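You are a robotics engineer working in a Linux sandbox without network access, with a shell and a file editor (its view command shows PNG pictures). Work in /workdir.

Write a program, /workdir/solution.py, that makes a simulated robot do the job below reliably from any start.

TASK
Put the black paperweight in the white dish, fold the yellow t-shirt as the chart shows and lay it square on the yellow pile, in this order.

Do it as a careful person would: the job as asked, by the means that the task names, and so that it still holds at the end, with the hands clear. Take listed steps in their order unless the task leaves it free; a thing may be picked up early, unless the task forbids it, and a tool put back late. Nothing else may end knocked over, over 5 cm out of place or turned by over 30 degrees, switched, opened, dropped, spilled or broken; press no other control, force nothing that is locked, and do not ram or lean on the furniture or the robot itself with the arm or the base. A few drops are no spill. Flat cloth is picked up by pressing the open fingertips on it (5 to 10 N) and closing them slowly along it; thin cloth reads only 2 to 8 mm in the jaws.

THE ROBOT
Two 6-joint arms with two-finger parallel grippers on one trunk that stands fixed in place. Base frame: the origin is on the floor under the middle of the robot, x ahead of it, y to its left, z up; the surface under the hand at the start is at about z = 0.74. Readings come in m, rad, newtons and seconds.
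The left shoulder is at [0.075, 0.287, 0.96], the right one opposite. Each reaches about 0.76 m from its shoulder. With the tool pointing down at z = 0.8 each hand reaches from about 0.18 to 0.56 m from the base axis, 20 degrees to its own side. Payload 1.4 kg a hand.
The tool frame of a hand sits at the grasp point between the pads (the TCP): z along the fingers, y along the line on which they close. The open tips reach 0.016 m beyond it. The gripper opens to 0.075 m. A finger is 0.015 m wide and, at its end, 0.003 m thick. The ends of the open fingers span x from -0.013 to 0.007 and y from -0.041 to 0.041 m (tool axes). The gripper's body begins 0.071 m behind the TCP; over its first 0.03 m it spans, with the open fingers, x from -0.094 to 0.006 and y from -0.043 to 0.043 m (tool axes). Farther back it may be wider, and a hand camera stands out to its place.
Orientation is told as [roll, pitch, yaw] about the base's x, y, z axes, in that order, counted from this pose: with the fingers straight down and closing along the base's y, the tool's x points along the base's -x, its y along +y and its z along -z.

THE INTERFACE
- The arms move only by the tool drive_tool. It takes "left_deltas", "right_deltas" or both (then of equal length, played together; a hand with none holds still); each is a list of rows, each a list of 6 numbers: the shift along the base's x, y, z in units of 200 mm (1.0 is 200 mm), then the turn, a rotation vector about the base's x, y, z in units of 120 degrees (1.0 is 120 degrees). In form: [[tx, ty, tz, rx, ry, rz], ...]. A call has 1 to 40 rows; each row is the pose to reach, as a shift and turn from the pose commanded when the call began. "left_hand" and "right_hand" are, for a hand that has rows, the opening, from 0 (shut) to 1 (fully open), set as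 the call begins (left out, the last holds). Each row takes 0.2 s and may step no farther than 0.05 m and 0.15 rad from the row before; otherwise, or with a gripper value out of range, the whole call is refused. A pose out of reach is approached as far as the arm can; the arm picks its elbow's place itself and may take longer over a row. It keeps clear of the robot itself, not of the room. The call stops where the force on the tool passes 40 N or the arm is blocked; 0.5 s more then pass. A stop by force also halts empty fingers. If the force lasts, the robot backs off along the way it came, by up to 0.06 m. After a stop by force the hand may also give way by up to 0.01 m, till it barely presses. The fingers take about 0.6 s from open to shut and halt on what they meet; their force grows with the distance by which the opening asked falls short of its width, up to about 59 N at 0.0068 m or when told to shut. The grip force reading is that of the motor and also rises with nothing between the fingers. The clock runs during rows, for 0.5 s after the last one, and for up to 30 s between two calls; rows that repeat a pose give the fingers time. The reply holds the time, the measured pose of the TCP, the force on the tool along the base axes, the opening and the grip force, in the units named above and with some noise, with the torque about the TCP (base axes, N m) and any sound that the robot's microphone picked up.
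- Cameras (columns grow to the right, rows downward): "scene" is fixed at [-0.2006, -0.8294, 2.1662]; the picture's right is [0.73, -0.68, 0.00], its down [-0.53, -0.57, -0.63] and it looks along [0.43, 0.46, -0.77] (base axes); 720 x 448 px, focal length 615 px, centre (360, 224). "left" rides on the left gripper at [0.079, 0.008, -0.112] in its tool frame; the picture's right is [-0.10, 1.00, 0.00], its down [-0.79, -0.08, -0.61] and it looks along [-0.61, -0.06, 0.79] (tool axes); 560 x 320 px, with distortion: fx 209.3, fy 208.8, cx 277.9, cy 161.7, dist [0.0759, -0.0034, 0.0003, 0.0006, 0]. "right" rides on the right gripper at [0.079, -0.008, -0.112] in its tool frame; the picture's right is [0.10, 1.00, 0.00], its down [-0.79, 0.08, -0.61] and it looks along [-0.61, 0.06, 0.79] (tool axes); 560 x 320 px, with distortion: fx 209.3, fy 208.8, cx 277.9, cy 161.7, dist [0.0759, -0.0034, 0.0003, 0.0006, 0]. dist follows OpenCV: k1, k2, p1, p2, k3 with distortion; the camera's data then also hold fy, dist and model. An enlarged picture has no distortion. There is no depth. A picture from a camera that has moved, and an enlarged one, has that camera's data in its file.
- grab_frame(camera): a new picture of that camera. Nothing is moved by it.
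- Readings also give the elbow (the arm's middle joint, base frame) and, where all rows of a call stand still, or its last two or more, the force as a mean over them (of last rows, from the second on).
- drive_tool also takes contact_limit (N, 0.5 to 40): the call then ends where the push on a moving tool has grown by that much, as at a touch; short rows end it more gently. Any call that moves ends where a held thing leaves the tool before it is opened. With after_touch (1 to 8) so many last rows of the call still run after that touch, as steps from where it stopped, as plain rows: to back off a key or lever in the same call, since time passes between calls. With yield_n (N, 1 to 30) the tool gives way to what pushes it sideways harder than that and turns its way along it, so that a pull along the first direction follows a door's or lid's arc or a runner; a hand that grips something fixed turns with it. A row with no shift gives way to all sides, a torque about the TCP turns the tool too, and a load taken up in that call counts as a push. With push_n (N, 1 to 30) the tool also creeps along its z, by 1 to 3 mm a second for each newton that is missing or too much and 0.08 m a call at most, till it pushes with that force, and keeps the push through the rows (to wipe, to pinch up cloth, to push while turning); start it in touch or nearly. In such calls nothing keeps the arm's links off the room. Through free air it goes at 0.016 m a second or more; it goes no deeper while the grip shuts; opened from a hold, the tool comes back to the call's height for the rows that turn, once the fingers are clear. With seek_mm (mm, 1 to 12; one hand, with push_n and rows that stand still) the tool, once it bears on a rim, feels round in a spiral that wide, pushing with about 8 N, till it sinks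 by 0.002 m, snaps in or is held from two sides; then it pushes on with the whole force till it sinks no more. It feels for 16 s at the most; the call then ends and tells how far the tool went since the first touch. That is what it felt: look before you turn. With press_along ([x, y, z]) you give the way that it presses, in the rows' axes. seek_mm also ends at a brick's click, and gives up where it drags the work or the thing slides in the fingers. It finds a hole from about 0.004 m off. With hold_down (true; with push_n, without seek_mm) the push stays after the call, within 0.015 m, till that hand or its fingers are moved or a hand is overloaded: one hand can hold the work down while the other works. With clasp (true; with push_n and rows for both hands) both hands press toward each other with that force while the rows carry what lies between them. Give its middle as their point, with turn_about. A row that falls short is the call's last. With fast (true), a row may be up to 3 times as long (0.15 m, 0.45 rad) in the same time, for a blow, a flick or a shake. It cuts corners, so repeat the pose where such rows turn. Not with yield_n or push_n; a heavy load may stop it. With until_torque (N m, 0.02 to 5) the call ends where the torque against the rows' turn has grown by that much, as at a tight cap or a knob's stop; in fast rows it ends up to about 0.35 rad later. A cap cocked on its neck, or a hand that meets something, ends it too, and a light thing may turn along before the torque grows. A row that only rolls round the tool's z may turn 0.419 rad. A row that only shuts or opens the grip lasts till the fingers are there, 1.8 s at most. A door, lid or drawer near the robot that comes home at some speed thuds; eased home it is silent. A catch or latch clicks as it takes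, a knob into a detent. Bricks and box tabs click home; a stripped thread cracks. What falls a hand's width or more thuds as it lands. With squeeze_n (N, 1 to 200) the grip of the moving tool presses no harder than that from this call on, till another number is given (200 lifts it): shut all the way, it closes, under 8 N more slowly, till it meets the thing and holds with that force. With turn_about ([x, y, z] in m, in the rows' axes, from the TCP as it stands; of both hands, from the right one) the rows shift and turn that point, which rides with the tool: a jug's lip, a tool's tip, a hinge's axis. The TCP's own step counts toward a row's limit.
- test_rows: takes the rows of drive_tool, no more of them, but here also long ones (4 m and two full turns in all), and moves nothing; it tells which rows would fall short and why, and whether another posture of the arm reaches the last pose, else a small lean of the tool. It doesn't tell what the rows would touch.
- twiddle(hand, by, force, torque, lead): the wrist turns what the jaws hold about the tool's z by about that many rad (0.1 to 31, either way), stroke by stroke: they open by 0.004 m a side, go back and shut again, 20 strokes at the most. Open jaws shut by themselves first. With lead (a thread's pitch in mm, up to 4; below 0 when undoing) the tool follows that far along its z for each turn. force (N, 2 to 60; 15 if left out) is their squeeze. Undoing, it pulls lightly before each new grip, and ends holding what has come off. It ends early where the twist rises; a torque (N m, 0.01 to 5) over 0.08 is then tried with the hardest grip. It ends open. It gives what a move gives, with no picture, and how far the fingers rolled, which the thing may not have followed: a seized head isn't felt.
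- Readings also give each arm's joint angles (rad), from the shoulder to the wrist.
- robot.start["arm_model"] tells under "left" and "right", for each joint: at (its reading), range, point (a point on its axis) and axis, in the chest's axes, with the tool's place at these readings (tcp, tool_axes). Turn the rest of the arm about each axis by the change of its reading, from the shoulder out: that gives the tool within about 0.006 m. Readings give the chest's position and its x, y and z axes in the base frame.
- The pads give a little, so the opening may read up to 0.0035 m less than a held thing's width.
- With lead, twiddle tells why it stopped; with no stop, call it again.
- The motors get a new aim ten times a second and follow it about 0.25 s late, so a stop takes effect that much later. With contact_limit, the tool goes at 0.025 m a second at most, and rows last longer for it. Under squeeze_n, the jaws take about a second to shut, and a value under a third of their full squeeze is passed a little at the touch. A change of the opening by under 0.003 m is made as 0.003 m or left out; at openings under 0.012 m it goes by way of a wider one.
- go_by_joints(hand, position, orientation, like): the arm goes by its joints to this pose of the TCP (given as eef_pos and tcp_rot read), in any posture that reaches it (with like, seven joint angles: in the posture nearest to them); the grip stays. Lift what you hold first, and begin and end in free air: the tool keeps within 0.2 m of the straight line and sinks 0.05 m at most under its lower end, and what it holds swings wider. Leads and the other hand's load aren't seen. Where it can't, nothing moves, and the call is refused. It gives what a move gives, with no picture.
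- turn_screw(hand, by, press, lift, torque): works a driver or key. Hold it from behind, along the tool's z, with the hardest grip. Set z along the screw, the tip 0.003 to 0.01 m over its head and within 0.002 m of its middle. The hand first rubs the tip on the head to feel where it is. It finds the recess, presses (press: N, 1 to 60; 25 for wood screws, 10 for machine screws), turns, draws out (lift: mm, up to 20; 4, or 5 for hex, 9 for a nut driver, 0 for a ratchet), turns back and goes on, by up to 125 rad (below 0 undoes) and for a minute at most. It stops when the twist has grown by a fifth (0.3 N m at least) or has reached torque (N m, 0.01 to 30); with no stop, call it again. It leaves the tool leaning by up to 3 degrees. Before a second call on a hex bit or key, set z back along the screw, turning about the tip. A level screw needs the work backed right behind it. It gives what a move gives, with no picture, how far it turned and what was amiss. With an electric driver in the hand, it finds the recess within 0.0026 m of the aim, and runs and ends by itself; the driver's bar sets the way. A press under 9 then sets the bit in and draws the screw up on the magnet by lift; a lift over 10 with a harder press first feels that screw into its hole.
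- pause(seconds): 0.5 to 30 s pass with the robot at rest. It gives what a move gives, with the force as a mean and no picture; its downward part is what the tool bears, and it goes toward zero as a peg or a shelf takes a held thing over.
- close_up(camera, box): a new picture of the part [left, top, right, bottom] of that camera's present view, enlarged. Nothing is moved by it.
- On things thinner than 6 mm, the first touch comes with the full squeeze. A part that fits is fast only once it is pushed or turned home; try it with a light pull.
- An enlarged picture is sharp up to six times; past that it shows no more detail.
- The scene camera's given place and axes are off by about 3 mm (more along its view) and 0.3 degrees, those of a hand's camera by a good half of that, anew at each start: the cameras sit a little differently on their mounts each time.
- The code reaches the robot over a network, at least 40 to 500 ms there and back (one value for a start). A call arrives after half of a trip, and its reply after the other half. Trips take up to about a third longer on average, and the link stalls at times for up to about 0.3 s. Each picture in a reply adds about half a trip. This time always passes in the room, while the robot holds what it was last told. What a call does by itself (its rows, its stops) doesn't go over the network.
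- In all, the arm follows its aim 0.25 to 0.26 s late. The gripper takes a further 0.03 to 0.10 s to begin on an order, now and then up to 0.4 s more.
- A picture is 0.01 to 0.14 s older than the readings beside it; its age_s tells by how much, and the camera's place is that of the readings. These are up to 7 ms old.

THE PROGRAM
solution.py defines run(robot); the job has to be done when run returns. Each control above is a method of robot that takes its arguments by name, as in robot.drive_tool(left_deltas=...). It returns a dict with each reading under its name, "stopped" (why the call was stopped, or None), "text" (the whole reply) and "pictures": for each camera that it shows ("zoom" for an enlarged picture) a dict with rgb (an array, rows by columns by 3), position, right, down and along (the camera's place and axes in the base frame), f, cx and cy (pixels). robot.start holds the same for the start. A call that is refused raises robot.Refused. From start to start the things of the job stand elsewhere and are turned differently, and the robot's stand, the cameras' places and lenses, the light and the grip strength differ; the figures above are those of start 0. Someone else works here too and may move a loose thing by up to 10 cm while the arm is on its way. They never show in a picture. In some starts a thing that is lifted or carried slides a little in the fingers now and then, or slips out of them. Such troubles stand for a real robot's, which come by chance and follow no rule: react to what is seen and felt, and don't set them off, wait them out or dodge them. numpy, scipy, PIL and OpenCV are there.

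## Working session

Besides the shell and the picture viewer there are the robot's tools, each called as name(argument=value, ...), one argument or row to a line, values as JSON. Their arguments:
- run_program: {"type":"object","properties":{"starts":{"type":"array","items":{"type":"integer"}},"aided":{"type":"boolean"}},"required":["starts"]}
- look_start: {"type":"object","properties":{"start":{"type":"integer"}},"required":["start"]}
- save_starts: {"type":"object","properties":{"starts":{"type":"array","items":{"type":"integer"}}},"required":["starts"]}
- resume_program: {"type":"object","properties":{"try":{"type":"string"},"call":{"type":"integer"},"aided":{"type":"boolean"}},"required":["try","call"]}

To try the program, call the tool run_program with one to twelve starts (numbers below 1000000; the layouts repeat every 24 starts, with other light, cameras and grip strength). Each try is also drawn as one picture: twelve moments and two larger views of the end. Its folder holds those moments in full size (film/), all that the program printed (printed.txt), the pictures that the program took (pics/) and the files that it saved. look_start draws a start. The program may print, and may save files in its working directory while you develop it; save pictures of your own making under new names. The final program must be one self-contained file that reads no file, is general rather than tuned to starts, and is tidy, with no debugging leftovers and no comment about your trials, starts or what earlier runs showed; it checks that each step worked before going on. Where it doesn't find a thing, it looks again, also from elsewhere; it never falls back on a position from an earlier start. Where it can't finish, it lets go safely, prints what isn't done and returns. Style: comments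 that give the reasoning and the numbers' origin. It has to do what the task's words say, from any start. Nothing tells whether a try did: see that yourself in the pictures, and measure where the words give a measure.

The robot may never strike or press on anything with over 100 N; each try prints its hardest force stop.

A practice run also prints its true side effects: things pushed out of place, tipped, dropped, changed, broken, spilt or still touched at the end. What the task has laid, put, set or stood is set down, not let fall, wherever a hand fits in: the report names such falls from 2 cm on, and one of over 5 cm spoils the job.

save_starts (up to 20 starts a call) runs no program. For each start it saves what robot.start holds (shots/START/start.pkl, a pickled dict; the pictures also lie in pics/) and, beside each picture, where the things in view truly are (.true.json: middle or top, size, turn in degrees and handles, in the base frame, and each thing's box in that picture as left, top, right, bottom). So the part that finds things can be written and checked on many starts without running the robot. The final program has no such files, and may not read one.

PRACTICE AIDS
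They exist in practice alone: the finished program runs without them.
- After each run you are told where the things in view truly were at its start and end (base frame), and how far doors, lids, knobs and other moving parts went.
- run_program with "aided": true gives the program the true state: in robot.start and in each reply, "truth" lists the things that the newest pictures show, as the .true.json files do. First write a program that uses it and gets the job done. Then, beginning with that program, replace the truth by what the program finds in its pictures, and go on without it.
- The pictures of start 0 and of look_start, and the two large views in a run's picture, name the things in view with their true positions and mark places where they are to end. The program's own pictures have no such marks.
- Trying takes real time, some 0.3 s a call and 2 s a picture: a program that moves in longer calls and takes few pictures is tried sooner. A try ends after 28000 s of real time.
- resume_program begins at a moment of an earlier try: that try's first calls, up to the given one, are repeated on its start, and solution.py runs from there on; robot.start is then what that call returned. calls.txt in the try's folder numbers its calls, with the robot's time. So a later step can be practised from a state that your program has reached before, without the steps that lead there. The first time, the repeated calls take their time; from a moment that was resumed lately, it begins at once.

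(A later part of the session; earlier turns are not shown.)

```bash
cd /workdir; cat dev/job1.py dev/job2.py
```

```text
# ---------------------------------------------------------------------------- first look

def survey(hands):
    """Finds the flat shirt, and learns from it where hands and cameras truly are."""
    for y in (0.24, 0.14, 0.32):
        hands.travel({LEFT: hands.level(LEFT, vec(0.38, y, 0.94), -75),
                      RIGHT: hands.level(RIGHT, vec(0.36, y - 0.38, 0.94), 80)}, opening=FULL_OPENING, rest=2)
        views = [hands.look(hand) for hand in SIDE]
        shirt = rough_place(FLAT_SHIRT, views[0], SHIRT_HEIGHTS, range(-20, 21, 4), (0.3, 0.1), 0.3)
        shirt, counts = calibrate(views, shirt, (0.06, 0.04, 0.02, 0.01))
        if min(counts) > 60:
            # Other heights, headings and tilts tell the joints' errors apart.
            for u, v, height, turn, tilt in (0.27, 0.19, 0.13, -40, 0), (0.12, 0.15, 0.16, 30, -5), (0.09, 0.16, 0.09, -40, -10):
                goals = {}
                for hand, side in SIDE.items():
                    tip = np.maximum(shirt(u, side * v, height), (0.27, -1, 0))
                    goals[hand] = hands.level(hand, tip, hands.arm[hand].bearing(tip) + side * turn, tilt)
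                hands.travel(goals, rest=2)
                views += [hands.look(hand) for hand in SIDE]
                shirt, counts = calibrate(views, shirt, (0.025, 0.01, 0.005))
            hands.surveyed(shirt,counts)  #D
            if min(counts) > 60:
                return shirt
        for arm in hands.arm.values():
            arm.error = np.zeros(12)
    raise Trouble("the shirt was not found lying flat")


# ---------------------------------------------------------------------------- the paperweight

# Places on the robot's right, and headings, from which to search that side of the table.
SEARCH = ((0.44, -0.3), 90), ((0.5, -0.38), 90), ((0.5, -0.2), 90), ((0.4, -0.3), 0), ((0.58, -0.28), 0)
RIGHT_SIDE = vec(0.48, -0.27)


def right_side(hands):
    """Returns search(find), which yields what find makes of one view after another of the
    table's right side. Each picture is taken when it is first needed."""
    views = []

    def search(find):
        for i, (place, yaw) in enumerate(SEARCH):
            if i == len(views):
                views.append(hands.look_at(RIGHT, vec(*place, DISH_RIM), 0.42, yaw))
            found = find(views[i])
            if found is not None:
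                yield found

    return search


def first(findings, what):
    for found in findings:
        if found is not None:
            return found
    raise Trouble(f"the {what} was not found")


def piles(search):
    return search(lambda view: find_pile(view, vec(0.38, -0.28), 0.2))


def confirm_dish(hands, near):
    """The dish and the view that shows it from close by, if it is near there."""
    for _ in range(2):
        view = hands.look_at(RIGHT, near, 0.25, hands.arm[RIGHT].bearing(near))
        near, before = find_dish(view, near, 0.13), near
        if near is None:
            return None
        if np.linalg.norm(near - before) < 0.03:
            return near, view
    return None


def spot_weight(view, middle, reach, pile):
    """The paperweight on the pile, or else at the table's height."""
    weight = find_weight(view, middle, reach, PILE_TOP)
    if weight is not None and (np.abs(pile.local(weight)) < (0.11, 0.09)).all():
        return weight
    return find_weight(view, middle, reach, DISH_FLOOR)


def around_weight(foot, axes):
    """The pose with the pads around the paperweight and the tips 0.007 m over its foot."""
    return Pose(foot + 0.008 * axes[:, 2] * [1, 1, 0] + 0.007 * UP, axes)


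def take_weight(hands, weight, pile, tilt):
    """Looks at the paperweight from close by till it stays put, and grips it."""
    arm = hands.arm[RIGHT]
    for _ in range(3):
        view = hands.look_at(RIGHT, weight, 0.2, arm.bearing(weight), tilt)
        weight, before = spot_weight(view, weight, 0.12, pile), weight
        if weight is None:
            return False
        if np.linalg.norm(weight - before) < 0.02:
            break
    grip = around_weight(weight, hands.level(RIGHT, weight, arm.bearing(weight), tilt).axes)
    grips = hands.come_down({RIGHT: grip}, 0.025)
    if grips and not hands.move(grips, speed=0.06):
        hands.move(grips, opening=0, squeeze_n=30, rest=2, tag='grip')  #T
        if holds_weight(hands):
            return True
    hands.move({RIGHT: hands.goal[RIGHT]}, opening=FULL_OPENING)
    return False


def holds_weight(hands):
    return abs(hands.opening(RIGHT) - WEIGHT_WIDTH) < 0.008


def carry_weight(hands, dish, tilt):
    """Carries the paperweight low to the dish and sets it down."""
    arm = hands.arm[RIGHT]
    # Its foot passes 0.015 m over the pile, so that it has not far to fall if it slips.
    height = PILE_TOP + 0.015 - DISH_FLOOR
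    lift = max(0.015, DISH_FLOOR + height + 0.007 - hands.goal[RIGHT].tip[2])
    if hands.shift([RIGHT], lift * UP, speed=0.06):
        return
    for _ in range(3):
        put = around_weight(dish, tool_axes(arm.bearing(dish), tilt))
        if hands.move({RIGHT: raised(put, height)}, speed=0.12, rest=1, tag='carry') or not holds_weight(hands):  #T
            return
        # The dish may have been moved. The load hides part of it, so trust only a clear shift.
        seen = find_dish(hands.look(RIGHT), dish, 0.13)
        if seen is None or np.linalg.norm(seen - dish) < 0.018:
            break
        dish = seen
    goals = hands.come_down({RIGHT: put}, 0.018)
    if goals:
        hands.move({RIGHT: goals[RIGHT]._replace(press=2)}, speed=0.04, rest=1, tag='put')  #T


def let_go_of_weight(hands):
    if holds_weight(hands):
        # Wider open, the fingers would push the dish.
        hands.move({RIGHT: hands.goal[RIGHT]}, opening=WEIGHT_WIDTH + 0.01)
    hands.shift([RIGHT], 0.05 * UP, speed=0.1)


def put_weight_in_dish(hands):
    known = []
    for _ in range(6):
        search = right_side(hands)
        dishes = chain(known, search(lambda view: find_dish(view, RIGHT_SIDE, 0.3)))
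        dish, view = first((confirm_dish(hands, near) for near in dishes), "dish")
        known = [dish]
        weight = find_weight(view, dish, 0.06, DISH_FLOOR)
        # Farther from the middle it would be on the rim.
        if weight is not None and np.linalg.norm(weight - dish) < 0.025:
            return
        pile = first(piles(search), "pile")
        if weight is None:
            view = hands.look_at(RIGHT, pile(0, 0, PILE_TOP - TABLE), 0.28, hands.arm[RIGHT].bearing(pile.origin))
            weight = spot_weight(view, pile.origin, 0.13, pile)
        if weight is None:
            weight = first(search(lambda view: spot_weight(view, RIGHT_SIDE, 0.3, pile)), "paperweight")
        # Gripped with the tilt that the dish's distance calls for, it arrives level.
        over_dish = hands.level(RIGHT, dish + 0.06 * UP + 0.005 * heading(hands.arm[RIGHT].bearing(dish)),
                                hands.arm[RIGHT].bearing(dish), 5)
        tilt = np.degrees(np.arccos(-over_dish.axes[2, 2]))
        hands.things()  #D
        if take_weight(hands, weight, pile, tilt):
            carry_weight(hands, dish, tilt)
        let_go_of_weight(hands)
        hands.things()  #D
    raise Trouble("the paperweight is not in the dish")


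# ---------------------------------------------------------------------------- handling cloth

def pinch(hands, grips, inward, opening):
    """Takes the cloth's edge that lies between the fingers. The inner finger stays on the
    cloth while the outer one slides in under the edge, so the hand moves inward by half
    the opening. Returns whether all hands hold cloth."""
    grips = hands.come_down(grips, 0.018, opening=opening, tag='low')  #T
    if not grips or hands.move({h: [grip, grip._replace(press=6)] for h, grip in grips.items()}, speed=0.06, tag='press'):  #T
        return False
    for share in 0.5, 1:
        closing = {h: Pose(grip.tip + share * opening / 2 * inward, grip.axes, 6) for h, grip in grips.items()}
        if hands.move(closing, opening=(1 - share) * opening, speed=0.05, squeeze_n=30, rest=2 * (share == 1), tag='pinch'*(share==1)):  #T
            return False
    return holds_cloth(hands, grips)


def holds_cloth(hands, which):
    """Two layers read 0.0014 m and more; empty jaws read under 0.0002 m."""
    return all(hands.opening(hand) > 0.0006 for hand in which)


def let_go(hands, which, by=np.zeros(3), opening=0.025):
    """Opens while moving on by so much, which lays the gripped edge out flat, and rises."""
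    hands.shift(which, by, opening=opening, speed=0.06)
    hands.shift(which, 0.06 * UP, speed=0.15)


def wipe(hands, paths, opening, press):
    """Draws the fingertips through the poses, pressing on the cloth."""
    hands.travel({hand: raised(path[0], 0.05) for hand, path in paths.items()}, opening=opening)
    hands.move({hand: [path[0]] + [pose._replace(press=press) for pose in path] + [path[-1], raised(path[-1], 0.05)]
                for hand, path in paths.items()}, speed=0.08, tag='wiped')  #T


# ---------------------------------------------------------------------------- sides and sleeves in

# The chart's width is 0.18 m, the pile's 0.179 to 0.189. A fold bulges little past its line.
HALF_WIDTH = 0.092
CUFF_TOP, CUFF_FOOT = vec(*HALF_SHIRT[3]), vec(*HALF_SHIRT[2])
ALONG_CUFF = unit(CUFF_FOOT - CUFF_TOP)
INTO_SLEEVE = vec(-ALONG_CUFF[1], ALONG_CUFF[0])
CUFF_ANGLE = bearing(-ALONG_CUFF)
STRIP_HEIGHTS = TABLE + 0.003, TABLE + 0.006
# While the sleeve is held, the fold is a roll.
ROLL_HEIGHTS = TABLE + 0.005, TABLE + 0.014
# Places along the shirt at which its width is measured.
STATIONS = np.array([0.025, 0.07, 0.12, 0.17, 0.22, 0.27, 0.32, 0.37])
# Tilted farther with its tips on the table, a hand brings its camera down to it.
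LOW_TILT = 40


def sleeve_hand(hands, shirt, side):
    """The hand with the shorter way to the farther end of the sleeve's path."""
    ends = [shirt(0.31, side * v) for v in (0.235, -0.03)]
    return min(SIDE, key=lambda hand: max(np.linalg.norm(end - hands.arm[hand].base) for end in ends))


def find_sleeve(hands, hand, shirt, side):
    """The frame of a flat shirt whose sleeve lies where this one does."""
    def sleeve(u, v):
        return (side * v > 0.172) | ((side * v > 0) & (u > 0.35))

    target = shirt(0.3, side * 0.19)
    for distance, turn in (0.27, 0), (0.33, 25), (0.33, -25):
        view = hands.look_at(hand, target, distance, hands.arm[hand].bearing(target) + turn)
        frame, share = refit(FLAT_SHIRT, shirt, [view], sleeve)
        dbg('sleeve',hand,round(share,2),(shirt.local(frame(0.31,side*0.23))-[0.31,side*0.23])*1e3,round(frame.yaw-shirt.yaw,1))  #D
        if share > 0.5:
            return frame
    raise Trouble("a sleeve was not found lying flat")


def cuff_grip(hands, hand, sleeve, side):
    """The place on the cuff (u, v on the left half) and the pose to pinch it. Near the
    cuff's top the pull keeps the shoulder taut; lower down is easier to reach."""
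    for most in LOW_TILT, 47.5:
        for along in np.arange(P['along'], 0.09, 0.01):
            place = CUFF_TOP + along * ALONG_CUFF + 0.016 * INTO_SLEEVE
            with suppress(OutOfReach):
                pose = hands.level(hand, sleeve(*place * (1, side), 0.001), sleeve.yaw + side * CUFF_ANGLE, most=most)
                dbg('along',round(along,3),'tilt',np.degrees(np.arccos(-pose.axes[2,2])).round())  #D
                return place, touching(pose)
    raise OutOfReach("a cuff is out of reach")


def take_cuff(hands, hand, shirt, side):
    """Pinches the cuff. Returns the place held (u, v on the left half) and where it lay."""
    mirror, opening = vec(1, side), 0.03
    # The outer finger has to be down on the table; a retry tips the jaws toward it.
    for tip_over in 0, 3, -3, 5:
        sleeve = find_sleeve(hands, hand, shirt, side)
        place, grip = cuff_grip(hands, hand, sleeve, side)
        inward = sleeve(*INTO_SLEEVE * mirror) - sleeve.origin
        if pinch(hands, {hand: Pose(grip.tip, lean(bearing(inward), tip_over) @ grip.axes)}, inward, opening):
            place = place + INTO_SLEEVE * opening / 2
            return place, shirt.local(sleeve(*place * mirror)) * mirror
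        let_go(hands, [hand], opening=opening)
    raise Trouble("a cuff could not be pinched")


def side_edge(edges, frame, side, stations, near=0.11):
    """How far from the middle the shirt's edge lies at each of the stations along u."""
    return np.array([near + edges.beyond(frame, u, side * near, side * 90, gate=0.07) for u in stations])


def width_at_hem(view, shirt, side, other):
    """From the rolling fold on this side to the other side's edge, which lies near other."""
    roll = side_edge(Edges([view], ROLL_HEIGHTS), shirt, side, STATIONS)
    far = side_edge(Edges([view], STRIP_HEIGHTS), shirt, -side, STATIONS, other)
    dbg('watch',view.arm.name,(roll*1e3).round(),(far*1e3).round()[:5],((roll+far-other)*1e3).round()[:3])  #D
    # The edges are about straight, so a stretch that the fingers hide does not matter.
    ends = []
    for edge in roll[:5], far[:5]:
        seen = np.isfinite(edge)
        ends.append(np.polyval(np.polyfit(STATIONS[:5][seen], edge[seen], 1), 0.04) if seen.sum() > 1 else np.nan)
    return ends[0] + (other if np.isnan(ends[1]) else ends[1])


def fold_side(hands, shirt, side, line, other):
    """Draws the sleeve over to its mirror image about the fold's line; the side follows.
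    Before it is let go, the other hand watches the hem's end come in to the line."""
    hand, mirror = sleeve_hand(hands, shirt, side), vec(1, side)
    watcher = LEFT if hand == RIGHT else RIGHT
    hands.park(watcher)
    place, start = take_cuff(hands, hand, shirt, side)
    radius = place[1] - line
    # The bend takes up 0.005 m. The hem's end is left too wide, as it can only be drawn in.
    end = vec(place[0] - P['end'], line - radius + 0.005)
    # The second sleeve lands on the first.
    landing = P['land'] + 0.002 * side

    def pose(place, height, share):
        tip, yaw = shirt(*place * mirror, height), shirt.yaw + side * CUFF_ANGLE * (1 - 2 * share)
        with suppress(OutOfReach):
            return touching(hands.level(hand, tip, yaw))
        return touching(hands.leaning(hand, tip, tool_axes(yaw, 30)))

    # A low arc peels the side over; a high one would lift the body and drag it along.
    arc = (0.1, 0.13, 0.4), (0.3, 0.25, 0.8), (0.5, 0.29, 1), (0.7, 0.22, 1), (0.9, 0.08, 1), (1, 0, 1)
    path = [pose(start + share * (end - start), arch * radius + rise * landing, share) for share, arch, rise in arc]
    hands.move({hand: path}, speed=0.12, tag='over')  #T
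    post = np.maximum(shirt(0.08, SIDE[watcher] * 0.15, 0.16), (0.27, -1, 0))
    hands.travel({watcher: hands.leaning(watcher, post, tool_axes(shirt.yaw - SIDE[watcher] * 90, 5))},
                 opening=FULL_OPENING, rest=2)
    for _ in range(4):
        view = hands.look(watcher)
        excess = width_at_hem(view, shirt, side, other) - other - HALF_WIDTH
        dbg('excess',round(excess*1e3,1)); hands.draw('w',view,shirt)  #D
        if not excess > 0.004:
            break
        # A step toward the collar swings the fold, and draws its end in by up to twice as much.
        end[0] += np.clip(excess / 2, 0.004, 0.014)
        hands.move({hand: pose(end, landing, 1)}, speed=0.05, rest=1, tag='more')  #T
    hands.park(watcher)
    let_go(hands, [hand], 0.035 * (shirt(*INTO_SLEEVE * (-1, side)) - shirt.origin))
    hands.park(RIGHT)


def view_of(hands, frame, u, v=0.0):
    """A view of all the shirt's length, from over (u, v). The picture ends just left of
    what the camera aims at, so it aims to the left."""
    return hands.look_at(LEFT, frame(u, v) + (0, 0.04, 0), 0.38, (frame.yaw + 90) % 180 - 180, -12)


NECK = HALF_SHIRT[-1][0]
WIDE_GATES = 0.05, 0.03, 0.015, 0.006, 0.004


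def collar(u, v):
    return (np.abs(v) < 0.07) & (u > 0.4)


def fold_sides(hands, shirt):
    # The second sleeve, drawn across the first, widens the first fold at the shoulder.
    fold_side(hands, shirt, -1, HALF_WIDTH - 0.002, HALF_SHIRT[0][1])
    views = [view_of(hands, shirt, 0.22, v) for v in (-0.04, 0.1)]
    shirt, share = refit(FLAT_SHIRT, shirt, views, lambda u, v: v > -0.04)
    dbg('right edge',(side_edge(Edges(views[:1], STRIP_HEIGHTS), shirt, -1, STATIONS)*1e3).round(),round(share,2)); hands.draw('a',views[0],shirt)  #D
    fold_side(hands, shirt, 1, HALF_WIDTH + 0.005, HALF_WIDTH)
    return shirt


def locate_strip(hands, strip):
    """The frame of the shirt with both sides in: from the hem's middle toward the neck."""
    views = []
    for v in 0, -0.04, 0.04:
        views.append(view_of(hands, strip, 0.22, v))
        top, share = refit(FLAT_SHIRT, strip, views, collar, WIDE_GATES)
        edges = Edges(views, STRIP_HEIGHTS)
        left, right = (side_edge(edges, strip, side, STATIONS) for side in (1, -1))
        seen = np.isfinite(left + right)
        hem = -edges.beyond(strip, 0, 0, 180, length=0.1)
        if np.isnan(hem) and share > 0.5:
            hem = strip.local(top(NECK, 0))[0] - NECK
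        dbg('strip',(left*1e3).round(),(right*1e3).round(),((left+right)*1e3).round(),round(share,2),round(hem,3))  #D
        if seen.sum() > 3 and np.isfinite(hem):
            slope, middle = np.polyfit(STATIONS[seen], (left - right)[seen] / 2, 1)
            strip = Frame(*strip(hem, middle)[:2], strip.yaw + np.degrees(slope))
            dbg('neck',strip.local(top(0.434,0))*1e3); hands.draw('b',views[-1],strip)  #D
            return strip
    raise Trouble("the shirt was not found with its sides folded in")
```

```bash
cd /workdir; cat dev/job3.py dev/job4.py dev/dbg.py dev/e27.py dev/build.py dev/lg.sh dev/grid.py dev/sh.py dev/off.py
```

```text
# ---------------------------------------------------------------------------- hem up to collar

# Nearer than this to the robot's stand, the wrists do not fit in over the hem.
HEM_PLACE = 0.226
# The hands hold the hem 0.02 m from its corners, leaning apart so that their bodies clear.
HEM_SPREAD, HEM_TILT = 0.078, 20


def make_room_at_hem(hands, strip):
    """Slides the shirt forward by its neck till the hem is clear of the robot's stand."""
    for _ in range(3):
        way = HEM_PLACE - strip.origin[0]
        if way < 0.008:
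            return strip
        # The soft arm and the cloth's slack take up 0.008 m.
        way += 0.008
        end = strip(0.41 + way, 0, 0.002)
        pose = touching(hands.level(LEFT, end, (hands.arm[LEFT].bearing(end) + strip.yaw) / 2))
        wipe(hands, {LEFT: [Pose(pose.tip - way * strip.u, pose.axes), pose]}, FULL_OPENING, 4)
        strip = locate_strip(hands, Frame(*strip(way - 0.008, 0)[:2], strip.yaw))
    raise Trouble("the hem is too near the robot to be taken")


def hem_poses(hands, frame, u, height, spread):
    return {hand: hands.leaning(hand, frame(u, spread[hand], height), tool_axes(frame.yaw - side * 90, HEM_TILT))
            for hand, side in SIDE.items()}


def take_hem(hands, strip, opening):
    """Pinches the hem near both corners, each hand going by what its own camera sees."""
    hands.travel(hem_poses(hands, strip, 0.03, 0.1, {h: side * HEM_SPREAD for h, side in SIDE.items()}), opening=FULL_OPENING, rest=2)
    grips = {}
    for hand, side in SIDE.items():
        view = hands.look(hand)
        edges = Edges([view], STRIP_HEIGHTS)
        hem = -np.nan_to_num(edges.beyond(strip, 0, side * 0.06, 180, gate=0.03))
        dbg('hem',hand,round(hem,3)); hands.top('hem',[view],strip,u=(-0.05,0.15),v=(-0.13,0.13),marks=[[(0,0.092),(0.43,0.092),(0.43,-0.092),(0,-0.092)]])  #D
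        place = strip(hem + opening / 2, side * HEM_SPREAD, 0.002)
        grips[hand] = touching(hands.level(hand, place, strip.yaw - side * 90, HEM_TILT))
    return pinch(hands, grips, strip.u, opening)


def fold_hem(hands, strip):
    opening = 0.032
    for _ in range(3):
        if take_hem(hands, strip, opening):
            break
        let_go(hands, SIDE, -0.02 * strip.u, opening)
        hands.park(RIGHT)
        strip = locate_strip(hands, strip)
    else:
        raise Trouble("the hem could not be pinched")

    spread = {hand: strip.local(hands.where(hand).tip)[1] + side * P.get('taut',0.003) for hand, side in SIDE.items()}
    dbg('spread',spread)  #D

    def carry(frame, waypoints):
        poses = [hem_poses(hands, frame, u, height, spread) for u, height in waypoints]
        hands.move({hand: [pose[hand] for pose in poses] for hand in SIDE}, speed=0.12, rest=1, tag='hem')  #T

    # Lifting the hem draws the shirt nearer, which brings the collar into reach.
    under = 0.26 - strip.origin[0]
    carry(strip, [(opening, 0.03), (under, 0.12), (under, P['hh'])])
    strip = Frame(*strip(under + 0.312 - NECK, 0)[:2], strip.yaw)
    for waypoints in [(0.22, 0.187), (0.3, 0.14)], [(0.36, 0.085)]:
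        carry(strip, waypoints)
        views = [hands.look(hand) for hand in SIDE]
        for w in views: f,s=refit(FLAT_SHIRT, strip, [w], collar); dbg('collar',w.arm.name,strip.local(f(NECK,0))*1e3,round(f.yaw-strip.yaw,1),round(s,2))  #D
        seen, share = refit(FLAT_SHIRT, strip, views, collar)
        dbg('neck',seen(NECK,0),round(share,2))  #D
        if share > 0.4:
            strip = Frame(*(seen(NECK, 0) - NECK * strip.u)[:2], strip.yaw)
    carry(strip, [(P['hend'], 0.036)])
    let_go(hands, SIDE, 0.035 * strip.u)
    return Frame(*strip(0.215, 0)[:2], strip.yaw)


# ---------------------------------------------------------------------------- over, onto the pile

PACKAGE_HEIGHTS = TABLE + 0.008, TABLE + 0.016
OVER_PILE = PILE_TOP - TABLE


def locate_package(hands, package):
    """The frame of the shirt with its hem up: from the fold's middle toward the neck."""
    strip = Frame(*package(-0.215, 0)[:2], package.yaw)
    for v in 0, -0.03, 0.03:
        view = view_of(hands, strip, 0.33, v)
        top, share = refit(FLAT_SHIRT, strip, [view], collar, WIDE_GATES)
        frame = Frame(*(top(NECK, 0) - NECK * strip.u)[:2], strip.yaw)
        edges = Edges([view], PACKAGE_HEIGHTS)
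        stations = np.array([0.245, 0.28, 0.32, 0.36, 0.39])
        left, right = (np.array([HALF_WIDTH + edges.beyond(frame, u, side * HALF_WIDTH, side * 90) for u in stations])
                       for side in (1, -1))
        folds = np.array([0.21 - edges.beyond(frame, 0.21, v, 180, gate=0.06) for v in (-0.055, 0, 0.055)])
        dbg('package',(left*1e3).round(),(right*1e3).round(),((left+right)*1e3).round(),'fold',(folds*1e3).round(),round(share,2)); hands.top('pk',[view],frame,u=(0.17,0.49),v=(-0.14,0.14),z=0.012,marks=[[(0.21,0.092),(0.434,0.092),(0.434,-0.092),(0.21,-0.092)]])  #D
        seen = np.isfinite(left + right)
        if seen.sum() > 2 and np.isfinite(folds[1]):
            slope, middle = np.polyfit(stations[seen] - folds[1], (left - right)[seen] / 2, 1)
            return Frame(*frame(folds[1], middle)[:2], frame.yaw + np.degrees(slope))
    raise Trouble("the folded shirt was not found")


def locate_pile(hands):
    pile = first(piles(right_side(hands)), "pile")
    for _ in range(3):
        view = hands.look_at(RIGHT, pile(0, -0.005, 0.035), 0.39, pile.yaw + 90, -12)
        pile, before = find_pile(view, pile.origin, 0.13), pile
        if pile is None:
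            break
        if np.linalg.norm(pile.origin - before.origin) < 0.02:
            return pile
    raise Trouble("the pile was not found")


def spin(hands, package, pile):
    """Turns the folded shirt half round on the table, under the left hand's open fingertips.
    Tipped over from there toward the robot, it lies the same way as the pile."""
    start, end = package(0.11, 0, 0.005), vec(0.4, max(0.05, pile.origin[1] + 0.27), TABLE + 0.005)
    # The cloth lags the fingers by about 7 degrees.
    turn = 187 + package.yaw - pile.yaw
    middle = (hands.arm[LEFT].bearing(start) + hands.arm[LEFT].bearing(end)) / 2
    path = [hands.leaning(LEFT, start + min(1, 2 * share) * (end - start), tool_axes(middle + (0.5 - share) * turn))
            for share in np.linspace(0, 1, 7)]
    wipe(hands, {LEFT: path}, FULL_OPENING, 3)
    return Frame(*(end + 0.11 * pile.u)[:2], pile.yaw + 180)


# Heading and tilt of each hand on the fold. The left one has far to reach to the pile.
FOLD_GRIP = {LEFT: (-90, 35), RIGHT: (78, 7.5)}


def near_stand(x):
    """The lean (degrees) that keeps a wrist ahead of the robot's stand with the tips at x."""
    return np.clip((0.235 - x) * 400, 0, 15)


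def fold_poses(hands, frame, u, height, spread, pull):
    """Both hands on the fold, which they pull this way (along u, up). The left hand's
    slanting fingers hold 0.017 m less of the cloth, so it leads by that much. To reach
    farther both lean about the fold itself: any other turn would twist the cloth."""
    lead = 0.0085 * unit(vec(*pull))
    tips = {hand: frame(u + side * lead[0], spread[hand], height + side * lead[1]) for hand, side in SIDE.items()}
    for more in np.arange(-near_stand(tips[LEFT][0]), 76, 2.5):
        poses = {hand: Pose(tips[hand], lean(frame.yaw, more) @ tool_axes(frame.yaw + yaw, tilt))
                 for hand, (yaw, tilt) in FOLD_GRIP.items()}
        if all(hands.arm[hand].reaches(pose) for hand, pose in poses.items()):
            return poses
    raise OutOfReach("the pile is out of reach")


def turn_onto_pile(hands, package, pile):
    opening = P['top']
    edge = Frame(*package.origin[:2], package.yaw - 180)
    grips = {hand: touching(hands.level(hand, edge(-P['tc'], SIDE[hand] * P['fs'], 0.003), edge.yaw + yaw, tilt))
             for hand, (yaw, tilt) in FOLD_GRIP.items()}
    hands.travel({hand: raised(grip, 0.08) for hand, grip in grips.items()}, opening=opening)
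    if not pinch(hands, grips, -edge.u, opening):
        raise Trouble("the fold could not be pinched")
    spread = {hand: edge.local(hands.where(hand).tip)[1] + side * P.get('taut2', 0.004) for hand, side in SIDE.items()}
    dbg('spread',spread)  #D

    def carry(frame, waypoints, neck, speed):
        poses = [fold_poses(hands, frame, u, height, spread, (u - neck, height)) for u, height in waypoints]
        hands.move({hand: [pose[hand] for pose in poses] for hand in SIDE}, speed=speed, rest=1, tag='carry')  #T

    carry(edge, [(-0.05, 0.06), (-0.09, 0.15), (-0.1, OVER_PILE + 0.207)], -0.1, 0.12)
    carry(pile, [(0.125, OVER_PILE + 0.207)], 0.125, 0.15)
    carry(pile, [(u, OVER_PILE + height) for u, height in P['lay']], 0.125, 0.1)
    [hands.look(h) for h in SIDE]  #D
    let_go(hands, SIDE, -P['ft'] * pile.u, 0.04)


def smooth(hands, pile):
    """Spreads the chest with opening fingers, and pats down the fold's springy corners."""
    pose = touching(hands.level(RIGHT, pile(0.055, 0, OVER_PILE + 0.012), pile.yaw))
    hands.travel({RIGHT: raised(pose, 0.05)}, opening=0.015)
    hands.move({RIGHT: pose._replace(press=1)}, speed=0.06)
    hands.move({RIGHT: pose._replace(press=1)}, opening=0.06, rest=2)
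    hands.move({RIGHT: raised(pose, 0.05)}, speed=0.1)
    hands.verdict('spread')  #D
    for v in 0.07, -0.07:
        tip = pile(-0.085, v, OVER_PILE + 0.012)
        # Near the robot's stand, the wrist has to stay ahead of the tips.
        pose = Pose(tip, lean(180, near_stand(tip[0])) @ tool_axes(pile.yaw - 90))
        hands.travel({RIGHT: raised(pose, 0.05)}, opening=0.02)
        hands.move({RIGHT: [pose._replace(press=8), raised(pose, 0.05)]}, speed=0.06)

# ---- development helpers
import time, json, pickle
np.set_printoptions(precision=4, suppress=True, linewidth=190)
KEYS = __KEYS__
CAL = __CAL__
LOG=open('log.txt','a')
def dbg(*a): print('   ',*[np.round(x,3 if np.nanmax(np.abs(x),initial=0)<1.5 else 0) if isinstance(x,np.ndarray) else x for x in a],file=LOG,flush=True)
class Dbg(Hands):
    def __init__(s, robot):
        if CAL: robot.start.setdefault('arm_model',CAL['model']); robot.start.setdefault('chest position',[0,0,0.96])
        super().__init__(robot); s.n=0; s.pics=True; s.t0=time.time(); s.scene=robot.start.get('pictures',{}).get('scene'); s.tr={}; s.note(robot.start)
        p=np.r_[robot.start['left_eef_pos'],robot.start['right_eef_pos']]
        s.start=min(KEYS,key=lambda k:np.linalg.norm(p-KEYS[k]))
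        if CAL:
            s.start=CAL['start']; s.scene=None; json.dump(CAL,open('cal.json','w'))
            for h in SIDE:
                s.arm[h].error=np.array(CAL['error'][h]); p=np.array(s.state[h+'_eef_pos']); r=list(s.state[h+'_tcp_rot'])
                s.start_from_reading(h)
                s.call('go_by_joints',hand=h,position=p.tolist(),orientation=r,like=list(s.state[h+'_joint angles']))
            s.n=0
    def note(s,r):
        for o in r.get('truth',[]):
            if o['name']=='folded yellow t-shirt' and o['centre'][2]<0.76: continue
            s.tr[o['name']]=o
    def say(s,*a): print(*a,file=LOG,flush=True)
    def call(s, control, **kw):
        r=super().call(control,**kw); s.n+=1; s.note(r)
        if r.get('stopped'): s.say(f'   !![{s.n}] STOP',str(r['stopped'])[:200])
        for l in r['text'].split('\n'):
            if 'reach' in l or 'sound' in l or 'hear' in l or 'left the' in l: s.say(f'   !![{s.n}]',l[:260])
        return r
    def move(s, paths, tag='', **kw):
        r=super().move(paths,**kw)
        far=any(np.linalg.norm(s.where(h).tip-s.goal[h].tip)>0.016 for h in paths)
        if tag or far: s.say(f"[{s.n}] {tag or 'FAR':6} t={s.state['time']:.0f} w={time.time()-s.t0:.0f} "+' | '.join(f"{h[0]} {s.where(h).tip.round(3)} e={((s.where(h).tip-s.goal[h].tip)*1e3).round().astype(int)} {np.degrees(np.linalg.norm(turn_between(s.where(h).axes,s.goal[h].axes))):.0f}d F={np.round(s.state[h+'_wrist_force']).astype(int)} o={s.opening(h)*1e3:.1f}" for h in paths))
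        return r
    def look(s,h):
        pic=s.call('grab_frame',camera=h)['pictures'][h]; a=(pic,s.angles(h),*s.reading(h))
        pickle.dump(dict(pic={k:(np.array(v) if hasattr(v,'shape') else v) for k,v in dict(pic).items()},q=a[1],tcp=a[2],tool=a[3],h=h,error=s.arm[h].error,truth=dict(s.tr),model=s.robot.start['arm_model'][h]),open(f'{s.n:03d}_{h}.pkl','wb'))
        return View(pic,s.arm[h],*a[1:])
    def surveyed(s,S,n):
        json.dump(dict(model=s.robot.start['arm_model'],error={h:s.arm[h].error.tolist() for h in SIDE},S=[*S.origin[:2],S.yaw]),open('cal.json','w'))
        if 'yellow t-shirt' in s.tr: T=s.true_shirt(); s.say('shirt',np.r_[(S.origin-T.origin)[:2]*1e3,S.yaw-T.yaw].round(1),n)
    def things(s):
        if s.tr: s.say('    T',*[np.round(s.tr[n]['centre'],3) if n in s.tr else None for n in ('black paperweight','white dish','folded yellow t-shirt')])
    def shirt(s):
        if not s.robot.start.get('truth'): return
        s.call('grab_frame',camera='scene'); t=s.tr['yellow t-shirt']
        s.say('    TS neck',np.round(t['neck'],3),'own',np.round(t['own_corners'],3)[:,:2].tolist(),'top',t['top_z'])
    def side_cam(s,Q):
        s.aim_at=Q(0,0,0.07); s.travel({LEFT:s.leaning(LEFT,Q(0.0,0.2,0.11),tool_axes(-92,62))},opening=0.075)
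    def snap(s,name,h=LEFT,half=0.17):
        tip,tool=s.where(h)[:2]; c=tip+tool@vec(0.082,0.008*SIDE[h],-0.128); d=tool.T@(s.aim_at-c); sg=SIDE[h]
        R=np.array([[-0.10*sg,1,0],[-0.79,-0.08*sg,-0.61],[-0.61,-0.06*sg,0.79]]); d=R@d; u,v,w=278+209*d[0]/d[2],162+209*d[1]/d[2],209*half/d[2]
        s.save(name,s.call('close_up',camera=h,box=[int(max(0,u-w)),int(max(0,v-w*4/7)),int(min(560,u+w)),int(min(320,v+w*4/7))])['pictures']['zoom']['rgb'][::-1,::-1])
    def verdict(s,name=''):
        if not s.robot.start.get('truth'): return
        s.call('grab_frame',camera='scene'); t=s.tr['yellow t-shirt']; p=s.tr['folded yellow t-shirt']; Q=Frame(*p['centre'][:2],p['yaw']+90)
        c=Q.local(np.array(t['corners']))*1e3; c=c[np.argsort(np.arctan2(c[:,1],c[:,0]))]
        s.say('VERDICT',name,'corners',c.round().astype(int).tolist(),'neck',(Q.local(t['neck'])*1e3).round(),'own',(Q.local(np.array(t['own_corners']))*1e3).round().astype(int).tolist(),'top',round((t['top_z']-0.782)*1e3))
    def pile_view(s,Q):
        w=s.look_at(RIGHT, Q(0, -0.005, 0.035), 0.39, Q.yaw + 90, -12); s.top('pile',[w],Q,u=(-0.15,0.15),v=(-0.13,0.13),z=0.06,marks=[PILE.corners])
    def mark(s,name,F):
        s.say(f'MARK {name} call {s.n}'); c=json.load(open('cal.json')); c[name]=[*F.origin[:2],F.yaw]; json.dump(c,open('cal.json','w'))
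    def zoom(s, p, half=0.15):
        if s.scene is None: s.scene = s.call('grab_frame',camera='scene')['pictures']['scene']
        c = s.scene
        d = np.array(p)-c['position']; z = d@c['along']
        u = c['cx']+c['f']*(d@c['right'])/z; v = c['cy']+c['f']*(d@c['down'])/z; w = c['f']*half/z
        try: s.save('z',s.call('close_up', camera='scene', box=[int(max(0,u-w*1.3)), int(max(0,v-w)), int(min(720,u+w*1.3)), int(min(448,v+w))])['pictures']['zoom']['rgb'])
        except Exception as e: s.say('zoom',e)
    def tips(s,h,name=None):
        p=s.call('close_up',camera=h,box=[170,60,390,200])['pictures']['zoom']
        if name: s.save(name,p['rgb'])
    def save(s,name,rgb): cv2.imwrite(f'{s.n:03d}_{name}.png',np.clip(rgb*min(2.5,max(1,215/np.percentile(rgb,97))),0,255).astype(np.uint8)[...,::-1])
    def true_shirt(s):
        c=np.array(s.tr['yellow t-shirt']['own_corners']); o=(c[0]+c[1])/2; return Frame(o[0],o[1],bearing((c[2]+c[3])/2-o))
    def draw(s,name,w,S): s.top(name,[w],S,marks=[[(0,0.091),(0.43,0.091),(0.43,-0.091),(0,-0.091)]],u=(-0.03,0.47),v=(-0.125,0.125))
    def top(s,name,views,F,u=(-0.05,0.5),v=(-0.28,0.28),z=0.005,marks=()):
        U,W=np.meshgrid(np.arange(u[1],u[0],-0.001),np.arange(v[1],v[0],-0.001),indexing='ij')
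        P=F.origin+U[...,None]*F.u+W[...,None]*F.v+z*UP; out=[]
        for w in views:
            im=np.clip(sample(w.rgb,w.pixels(P)),0,255).astype(np.uint8)
            for m in marks: cv2.polylines(im,[np.array([((v[1]-b)*1e3,(u[1]-a)*1e3) for a,b in m]).round().astype(np.int32)],True,(200,0,0),1)
            out.append(im)
        s.save(name,np.hstack(out))
P=dict(along=0.04,land=0.018,end=0.004,sarc=0.42,line=0.092,sp=4,hh=0.19,hend=0.39,top=0.045,tc=0.016,ft=0.02,fs=0.07,lay=[(0.125,0.195),(0.085,0.18),(0.035,0.145),(-0.015,0.10),(-0.055,0.055),(-0.088,0.028)])

def main(robot):
    b=Dbg(robot); S=survey(b); b.park(LEFT); put_weight_in_dish(b); b.things(); b.mark('shirt',S)
    S=fold_sides(b,S); S=locate_strip(b,S); S=make_room_at_hem(b,S); b.shirt(); b.mark('strip',S)
    S=fold_hem(b,S); b.shirt(); b.park(RIGHT); F=locate_package(b,S); b.park(LEFT); Q=locate_pile(b); b.park(RIGHT); b.mark('pack',F); b.mark('pile',Q)
    F=spin(b,F,Q); F=locate_package(b,F); dbg('yaw',F.yaw); b.mark('spun',F)
    turn_onto_pile(b,F,Q); b.verdict('laid'); b.side_cam(Q); b.pile_view(Q); b.mark('laid',Q); b.snap('laid',half=0.15)
import sys,glob,pickle,os,json
K={}
for d in glob.glob('/workdir/shots/*/start.pkl'):
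    st=pickle.load(open(d,'rb')); K[int(d.split('/')[-2])]=list(st['left_eef_pos'])+list(st['right_eef_pos'])
names=[a for a in sys.argv[1:] if not a.startswith('@')]; cal=[a[1:] for a in sys.argv[1:] if a.startswith('@')]
C=dict(json.load(open(f'/workdir/runs/{cal[0]}/cal.json')),start=int(cal[0].split('start')[1])) if cal else None
s=''.join(open(f'/workdir/dev/{n}.py').read() for n in names).replace('__KEYS__',repr(K)).replace('__CAL__',repr(C))
if 'def main(' in s: s+='''
def run(robot):
    try: main(robot)
    except Exception:
        import traceback; open('log.txt','a').write('CRASH '+traceback.format_exc())
'''
compile(s,'solution.py','exec'); open('/workdir/solution.py','w').write(s)
#!/bin/bash
# usage: lg.sh run 'regex' [starts]
r=$1; p=$2; shift; shift
if [ $# = 0 ]; then ds=$(ls -d /workdir/runs/${r}_start* | sort -V); else ds=$(for s in "$@"; do echo /workdir/runs/${r}_start$s; done); fi
for d in $ds; do echo "== ${d##*start}"; grep -hE "$p|!!|^<run|^[A-Za-z]*Error" $d/log.txt | sed 's/\.\([] ]\)/\1/g; s/  */ /g; s/\[ /[/g; s/nan/-/g; s/, /,/g; s/approached as far as the arm can: //' | cut -c1-170; done
import sys,glob,cv2,numpy as np,os
# usage: grid.py run 'pattern' height [starts...]  : one row per start
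run,pat,H=sys.argv[1],sys.argv[2].split(','),int(sys.argv[3]); W=1900
ds=[f'/workdir/runs/{run}_start{s}' for s in sys.argv[4:]] or sorted(glob.glob(f'/workdir/runs/{run}_*'))
ims=[]
for d in ds:
    for f in sorted(sum((glob.glob(d+'/'+p) for p in pat),[])):
        im=cv2.imread(f); s=H/im.shape[0]; im=cv2.resize(im,None,fx=s,fy=s,interpolation=cv2.INTER_AREA)[:H]
        t=d.split('start')[-1]+':'+os.path.basename(f)[:-4]
        cv2.putText(im,t,(3,14),0,0.5,(255,255,255),3);cv2.putText(im,t,(3,14),0,0.5,(0,0,200),1); ims.append(im)
rows=[];cur=[]
for im in ims:
    if sum(i.shape[1] for i in cur)+im.shape[1]>W: rows.append(cur);cur=[]
    cur.append(im)
rows.append(cur); w=max(sum(i.shape[1] for i in r) for r in rows); out=np.zeros((H*len(rows),w,3),np.uint8)
for k,r in enumerate(rows):
    x=0
    for im in r: out[k*H:k*H+im.shape[0],x:x+im.shape[1]]=im; x+=im.shape[1]
cv2.imwrite('/tmp/sheet.png',out); print(out.shape,len(ims))
import cv2,glob,numpy as np,sys
# usage: sh.py rundir height pat1,pat2 [slice]
d='/workdir/runs/'+sys.argv[1]; H=int(sys.argv[2]); fs=sum((sorted(glob.glob(d+'/'+p)) for p in sys.argv[3].split(',')),[])
if len(sys.argv)>4: fs=eval('fs['+sys.argv[4]+']')
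rows=[[]]
for f in fs:
    im=cv2.imread(f); im=cv2.resize(im,(im.shape[1]*H//im.shape[0],H),interpolation=cv2.INTER_AREA if H<im.shape[0] else cv2.INTER_CUBIC)
    cv2.putText(im,f.split('/')[-1][:-4],(3,14),0,0.5,(0,0,220),1)
    if sum(i.shape[1] for i in rows[-1])+im.shape[1]>1700: rows.append([])
    rows[-1].append(im)
rows=[np.hstack(r) for r in rows]; w=max(r.shape[1] for r in rows)
cv2.imwrite('/tmp/sheet.png',np.vstack([np.pad(r,((0,0),(0,w-r.shape[1]),(0,0))) for r in rows]))
import sys,json,glob,pickle,time
sys.path.insert(0,'/workdir/dev')
from core import *
np.set_printoptions(precision=4, suppress=True, linewidth=170)
def truth(s,name):
    for c in ('scene','left','right'):
        r=[o for o in json.load(open(f'/workdir/shots/{s}/pics/000_{c}.true.json'))['things'] if o['name']==name]
        if r: return max(r,key=lambda o:o.get('centre',[0,0,0])[2])
def true_shirt(T):
    c=np.array(T['own_corners']); o=(c[0]+c[1])/2; return Frame(o[0],o[1],bearing((c[2]+c[3])/2-o))
def loadpic(f):
    c={k:(np.array(v) if isinstance(v,list) else v) for k,v in json.load(open(f[:-4]+'.json')).items()}; c['rgb']=cv2.imread(f)[...,::-1].copy(); return c
def views010(s):
    d=json.load(open(f'/workdir/runs/010_start{s}/cal.json')); V={}
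    for h in SIDE:
        A=Arm(h,d['model'][h],vec(0,0,0.96)); V[h]=[]
        for e,f in zip([e for e in d['data'] if e['h']==h],sorted(glob.glob(f'/workdir/runs/010_start{s}/pics/*_{h}.png'))[1:]):
            V[h].append(View(loadpic(f),A,np.array(e['q'])[A.joints],np.array(e['p']),Rotation.from_euler('xyz',e['r']).as_matrix()@FINGERS_DOWN))
    return V
def run_arms(d):
    c=json.load(open(f'{d}/cal.json')); A={h:Arm(h,c['model'][h],vec(0,0,0.96)) for h in SIDE}; return A,c
def view_from(d,f,h=None):
    """rebuild a View of a saved picture of run d"""
    h=h or f[:-4].split('_')[-1]; s=int(d.split('start')[-1]); A,c=run_arms(d); arm=A[h]
    p0=loadpic(f'{d}/pics/000_{h}.png'); pic=loadpic(f)
    tcp0,tool0,_=arm.read_pose(arm.zero); R=lambda p:np.c_[p['right'],p['down'],p['along']]
    tool=Rotation.from_matrix(R(pic)@(tool0.T@R(p0)).T).as_matrix(); tcp=pic['position']-tool@tool0.T@(p0['position']-tcp0)
    q,m=arm.solve(Pose(tcp+tool@TIP,tool),arm.mid); arm.error=np.array(c['error'][h])
    return View(pic,arm,q,tcp,tool),Frame(*c['S'])
def show_edges(w,F,shape=None,u=(-0.05,0.5),v=(-0.32,0.32),z=0.003,heights=SHIRT_HEIGHTS,extra=()):
    U,W=np.meshgrid(np.arange(u[1],u[0],-0.001),np.arange(v[1],v[0],-0.001),indexing='ij')
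    im=np.clip(sample(w.rgb,w.pixels(F.origin+U[...,None]*F.u+W[...,None]*F.v+z*UP)),0,255).astype(np.uint8)[...,::-1].copy()
    px=lambda L:np.c_[(v[1]-L[:,1])*1e3,(u[1]-L[:,0])*1e3].round().astype(np.int32)
    if shape is not None: cv2.polylines(im,[px(shape.corners)],True,(0,0,255),1)
    for G in extra: cv2.polylines(im,[px(F.local(np.array([G(*c) for c in shape.corners])))],True,(0,160,0),1)
    p,n,_=w.outline(*heights)
    for a,b_ in zip(px(F.local(p)),px(F.local(p+0.006*n))): cv2.line(im,tuple(map(int,a)),tuple(map(int,b_)),(255,0,0),1)
    return im

def load_view(f):
    d=pickle.load(open(f,'rb')); A=Arm(d['h'],d['model'],vec(0,0,0.96)); A.error=d['error'].copy(); w=View(d['pic'],A,d['q'],d['tcp'],d['tool']); w.truth=d['truth']; w.read=d['tcp'],d['tool']; return w
```

```bash
cd /workdir; grep -h '!!' runs/04[0-3]_start*/log.txt | cut -c1-280 | sort | uniq | head -30; ls runs | tail -12; grep -n MARK runs/043_start*/log.txt | head -50
```

```text
   !![43] right hand out of reach, approached as far as the arm can: row 18 (row 18: the arm would meet the other arm; short by 0.021 m and 0.07 rad)
   !![43] right hand out of reach, approached as far as the arm can: row 18 (row 18: the arm would meet the other arm; short by 0.023 m and 0.087 rad)
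   !![43] right hand out of reach, approached as far as the arm can: row 19 (row 19: the arm would meet the other arm; short by 0.02 m and 0.087 rad)
   !![43] right hand out of reach, approached as far as the arm can: row 19 (row 19: the arm would meet the other arm; short by 0.022 m and 0.087 rad)
   !![47] right hand out of reach, approached as far as the arm can: row 18 (row 18: the arm would meet the other arm; short by 0.02 m and 0.07 rad)
   !![47] right hand out of reach, approached as far as the arm can: row 2 (row 2: the arm would meet the other arm; short by 0.01 m and 0.035 rad)
   !![48] left hand out of reach, approached as far as the arm can: row 8 (row 8: the arm would meet the other arm; short by 0.006 m and 0.07 rad)
   !![49] right hand out of reach, approached as far as the arm can: row 2 (row 2: the arm would meet the other arm; short by 0.009 m and 0.035 rad)
   !![50] left hand out of reach, approached as far as the arm can: row 1 (row 1: the arm would meet the other arm; short by 0.013 m and 0.14 rad)
   !![50] left hand out of reach, approached as far as the arm can: row 6 (row 6: the arm would meet the other arm; short by 0.01 m and 0.105 rad)
   !![52] left hand out of reach, approached as far as the arm can: row 1 (row 1: the arm would meet the other arm; short by 0.014 m and 0.14 rad)
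   !![61] right hand out of reach, approached as far as the arm can: row 15 (row 15: the arm would meet the other arm; short by 0.005 m and 0.017 rad)
   !![61] right hand out of reach, approached as far as the arm can: row 18 (row 18: the arm would meet the other arm; short by 0.009 m and 0.035 rad)
   !![61] right hand out of reach, approached as far as the arm can: row 18 (row 18: the arm would meet the other arm; short by 0.012 m and 0.052 rad)
   !![61] right hand out of reach, approached as far as the arm can: row 19 (row 19: the arm would meet the other arm; short by 0.017 m and 0.07 rad)
   !![63] left hand out of reach, approached as far as the arm can: row 1 (row 1: the arm would meet the other arm; short by 0.008 m and 0.017 rad)
   !![63] left hand out of reach, approached as far as the arm can: row 1 (row 1: the arm would meet the other arm; short by 0.016 m and 0.035 rad)
   !![63] left hand out of reach, approached as far as the arm can: row 1 (row 1: the arm would meet the other arm; short by 0.025 m and 0.052 rad)
   !![63] right hand out of reach, approached as far as the arm can: row 15 (row 15: the arm would meet the other arm; short by 0.015 m and 0.052 rad)
   !![63] right hand out of reach, approached as far as the arm can: row 16 (row 16: the arm would meet the other arm; short by 0.005 m and 0.017 rad)
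   !![64] left hand out of reach, approached as far as the arm can: row 1 (row 1: the arm would meet the other arm; short by 0.042 m and 0.017 rad)
   !![64] left hand out of reach, approached as far as the arm can: row 1 (row 1: the arm would meet the other arm; short by 0.045 m and 0.017 rad)
   !![65] left hand out of reach, approached as far as the arm can: row 1 (row 1: the arm would meet the other arm; short by 0.005 m and 0.017 rad)
   !![65] left hand out of reach, approached as far as the arm can: row 1 (row 1: the arm would meet the other arm; short by 0.018 m and 0.035 rad)
   !![65] right hand out of reach, approached as far as the arm can: row 1 (row 1: the arm would meet the other arm; short by 0.015 m and 0.07 rad)
   !![65] right hand out of reach, approached as far as the arm can: row 1 (row 1: the arm would meet the other arm; short by 0.019 m and 0.07 rad)
   !![65] right hand out of reach, approached as far as the arm can: row 1 (row 1: the arm would meet the other arm; short by 0.03 m and 0.122 rad)
   !![65] right hand out of reach, approached as far as the arm can: row 17 (row 17: the arm would meet the other arm; short by 0.006 m and 0.017 rad)
   !![66] left hand out of reach, approached as far as the arm can: row 1 (row 1: the arm would meet the other arm; short by 0.005 m and 0.035 rad)
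   !![66] left hand out of reach, approached as far as the arm can: row 1 (row 1: the arm would meet the other arm; short by 0.026 m and 0.017 rad)
042_start3
042_start5
042_start7
042_start9
043_start0
043_start1
043_start3
043_start5
043_start6
043_start7
043_start8
043_start9
runs/043_start0/log.txt:17:MARK shirt call 35
runs/043_start0/log.txt:41:MARK strip call 74
runs/043_start0/log.txt:62:MARK pack call 102
runs/043_start0/log.txt:63:MARK pile call 102
runs/043_start0/log.txt:67:MARK spun call 107
runs/043_start0/log.txt:76:MARK laid call 124
runs/043_start1/log.txt:19:MARK shirt call 37
runs/043_start1/log.txt:56:MARK strip call 87
runs/043_start1/log.txt:77:MARK pack call 115
runs/043_start1/log.txt:78:MARK pile call 115
runs/043_start1/log.txt:82:MARK spun call 120
runs/043_start3/log.txt:17:MARK shirt call 35
runs/043_start3/log.txt:51:MARK strip call 83
runs/043_start3/log.txt:79:MARK pack call 112
runs/043_start3/log.txt:80:MARK pile call 112
runs/043_start3/log.txt:86:MARK spun call 117
runs/043_start5/log.txt:17:MARK shirt call 35
runs/043_start5/log.txt:43:MARK strip call 74
runs/043_start5/log.txt:64:MARK pack call 102
runs/043_start5/log.txt:65:MARK pile call 102
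runs/043_start5/log.txt:71:MARK spun call 111
runs/043_start5/log.txt:80:MARK laid call 128
runs/043_start6/log.txt:17:MARK shirt call 35
runs/043_start6/log.txt:51:MARK strip call 83
runs/043_start6/log.txt:72:MARK pack call 111
runs/043_start6/log.txt:73:MARK pile call 111
runs/043_start6/log.txt:77:MARK spun call 116
runs/043_start6/log.txt:86:MARK laid call 133
runs/043_start7/log.txt:18:MARK shirt call 37
runs/043_start7/log.txt:42:MARK strip call 78
runs/043_start7/log.txt:63:MARK pack call 106
runs/043_start7/log.txt:64:MARK pile call 106
runs/043_start7/log.txt:68:MARK spun call 111
runs/043_start7/log.txt:77:MARK laid call 128
runs/043_start8/log.txt:17:MARK shirt call 35
runs/043_start8/log.txt:48:MARK strip call 79
runs/043_start8/log.txt:69:MARK pack call 107
runs/043_start8/log.txt:70:MARK pile call 107
runs/043_start8/log.txt:74:MARK spun call 112
runs/043_start8/log.txt:83:MARK laid call 129
runs/043_start9/log.txt:19:MARK shirt call 37
runs/043_start9/log.txt:49:MARK strip call 80
runs/043_start9/log.txt:70:MARK pack call 108
runs/043_start9/log.txt:71:MARK pile call 108
runs/043_start9/log.txt:75:MARK spun call 113
runs/043_start9/log.txt:84:MARK laid call 130
```

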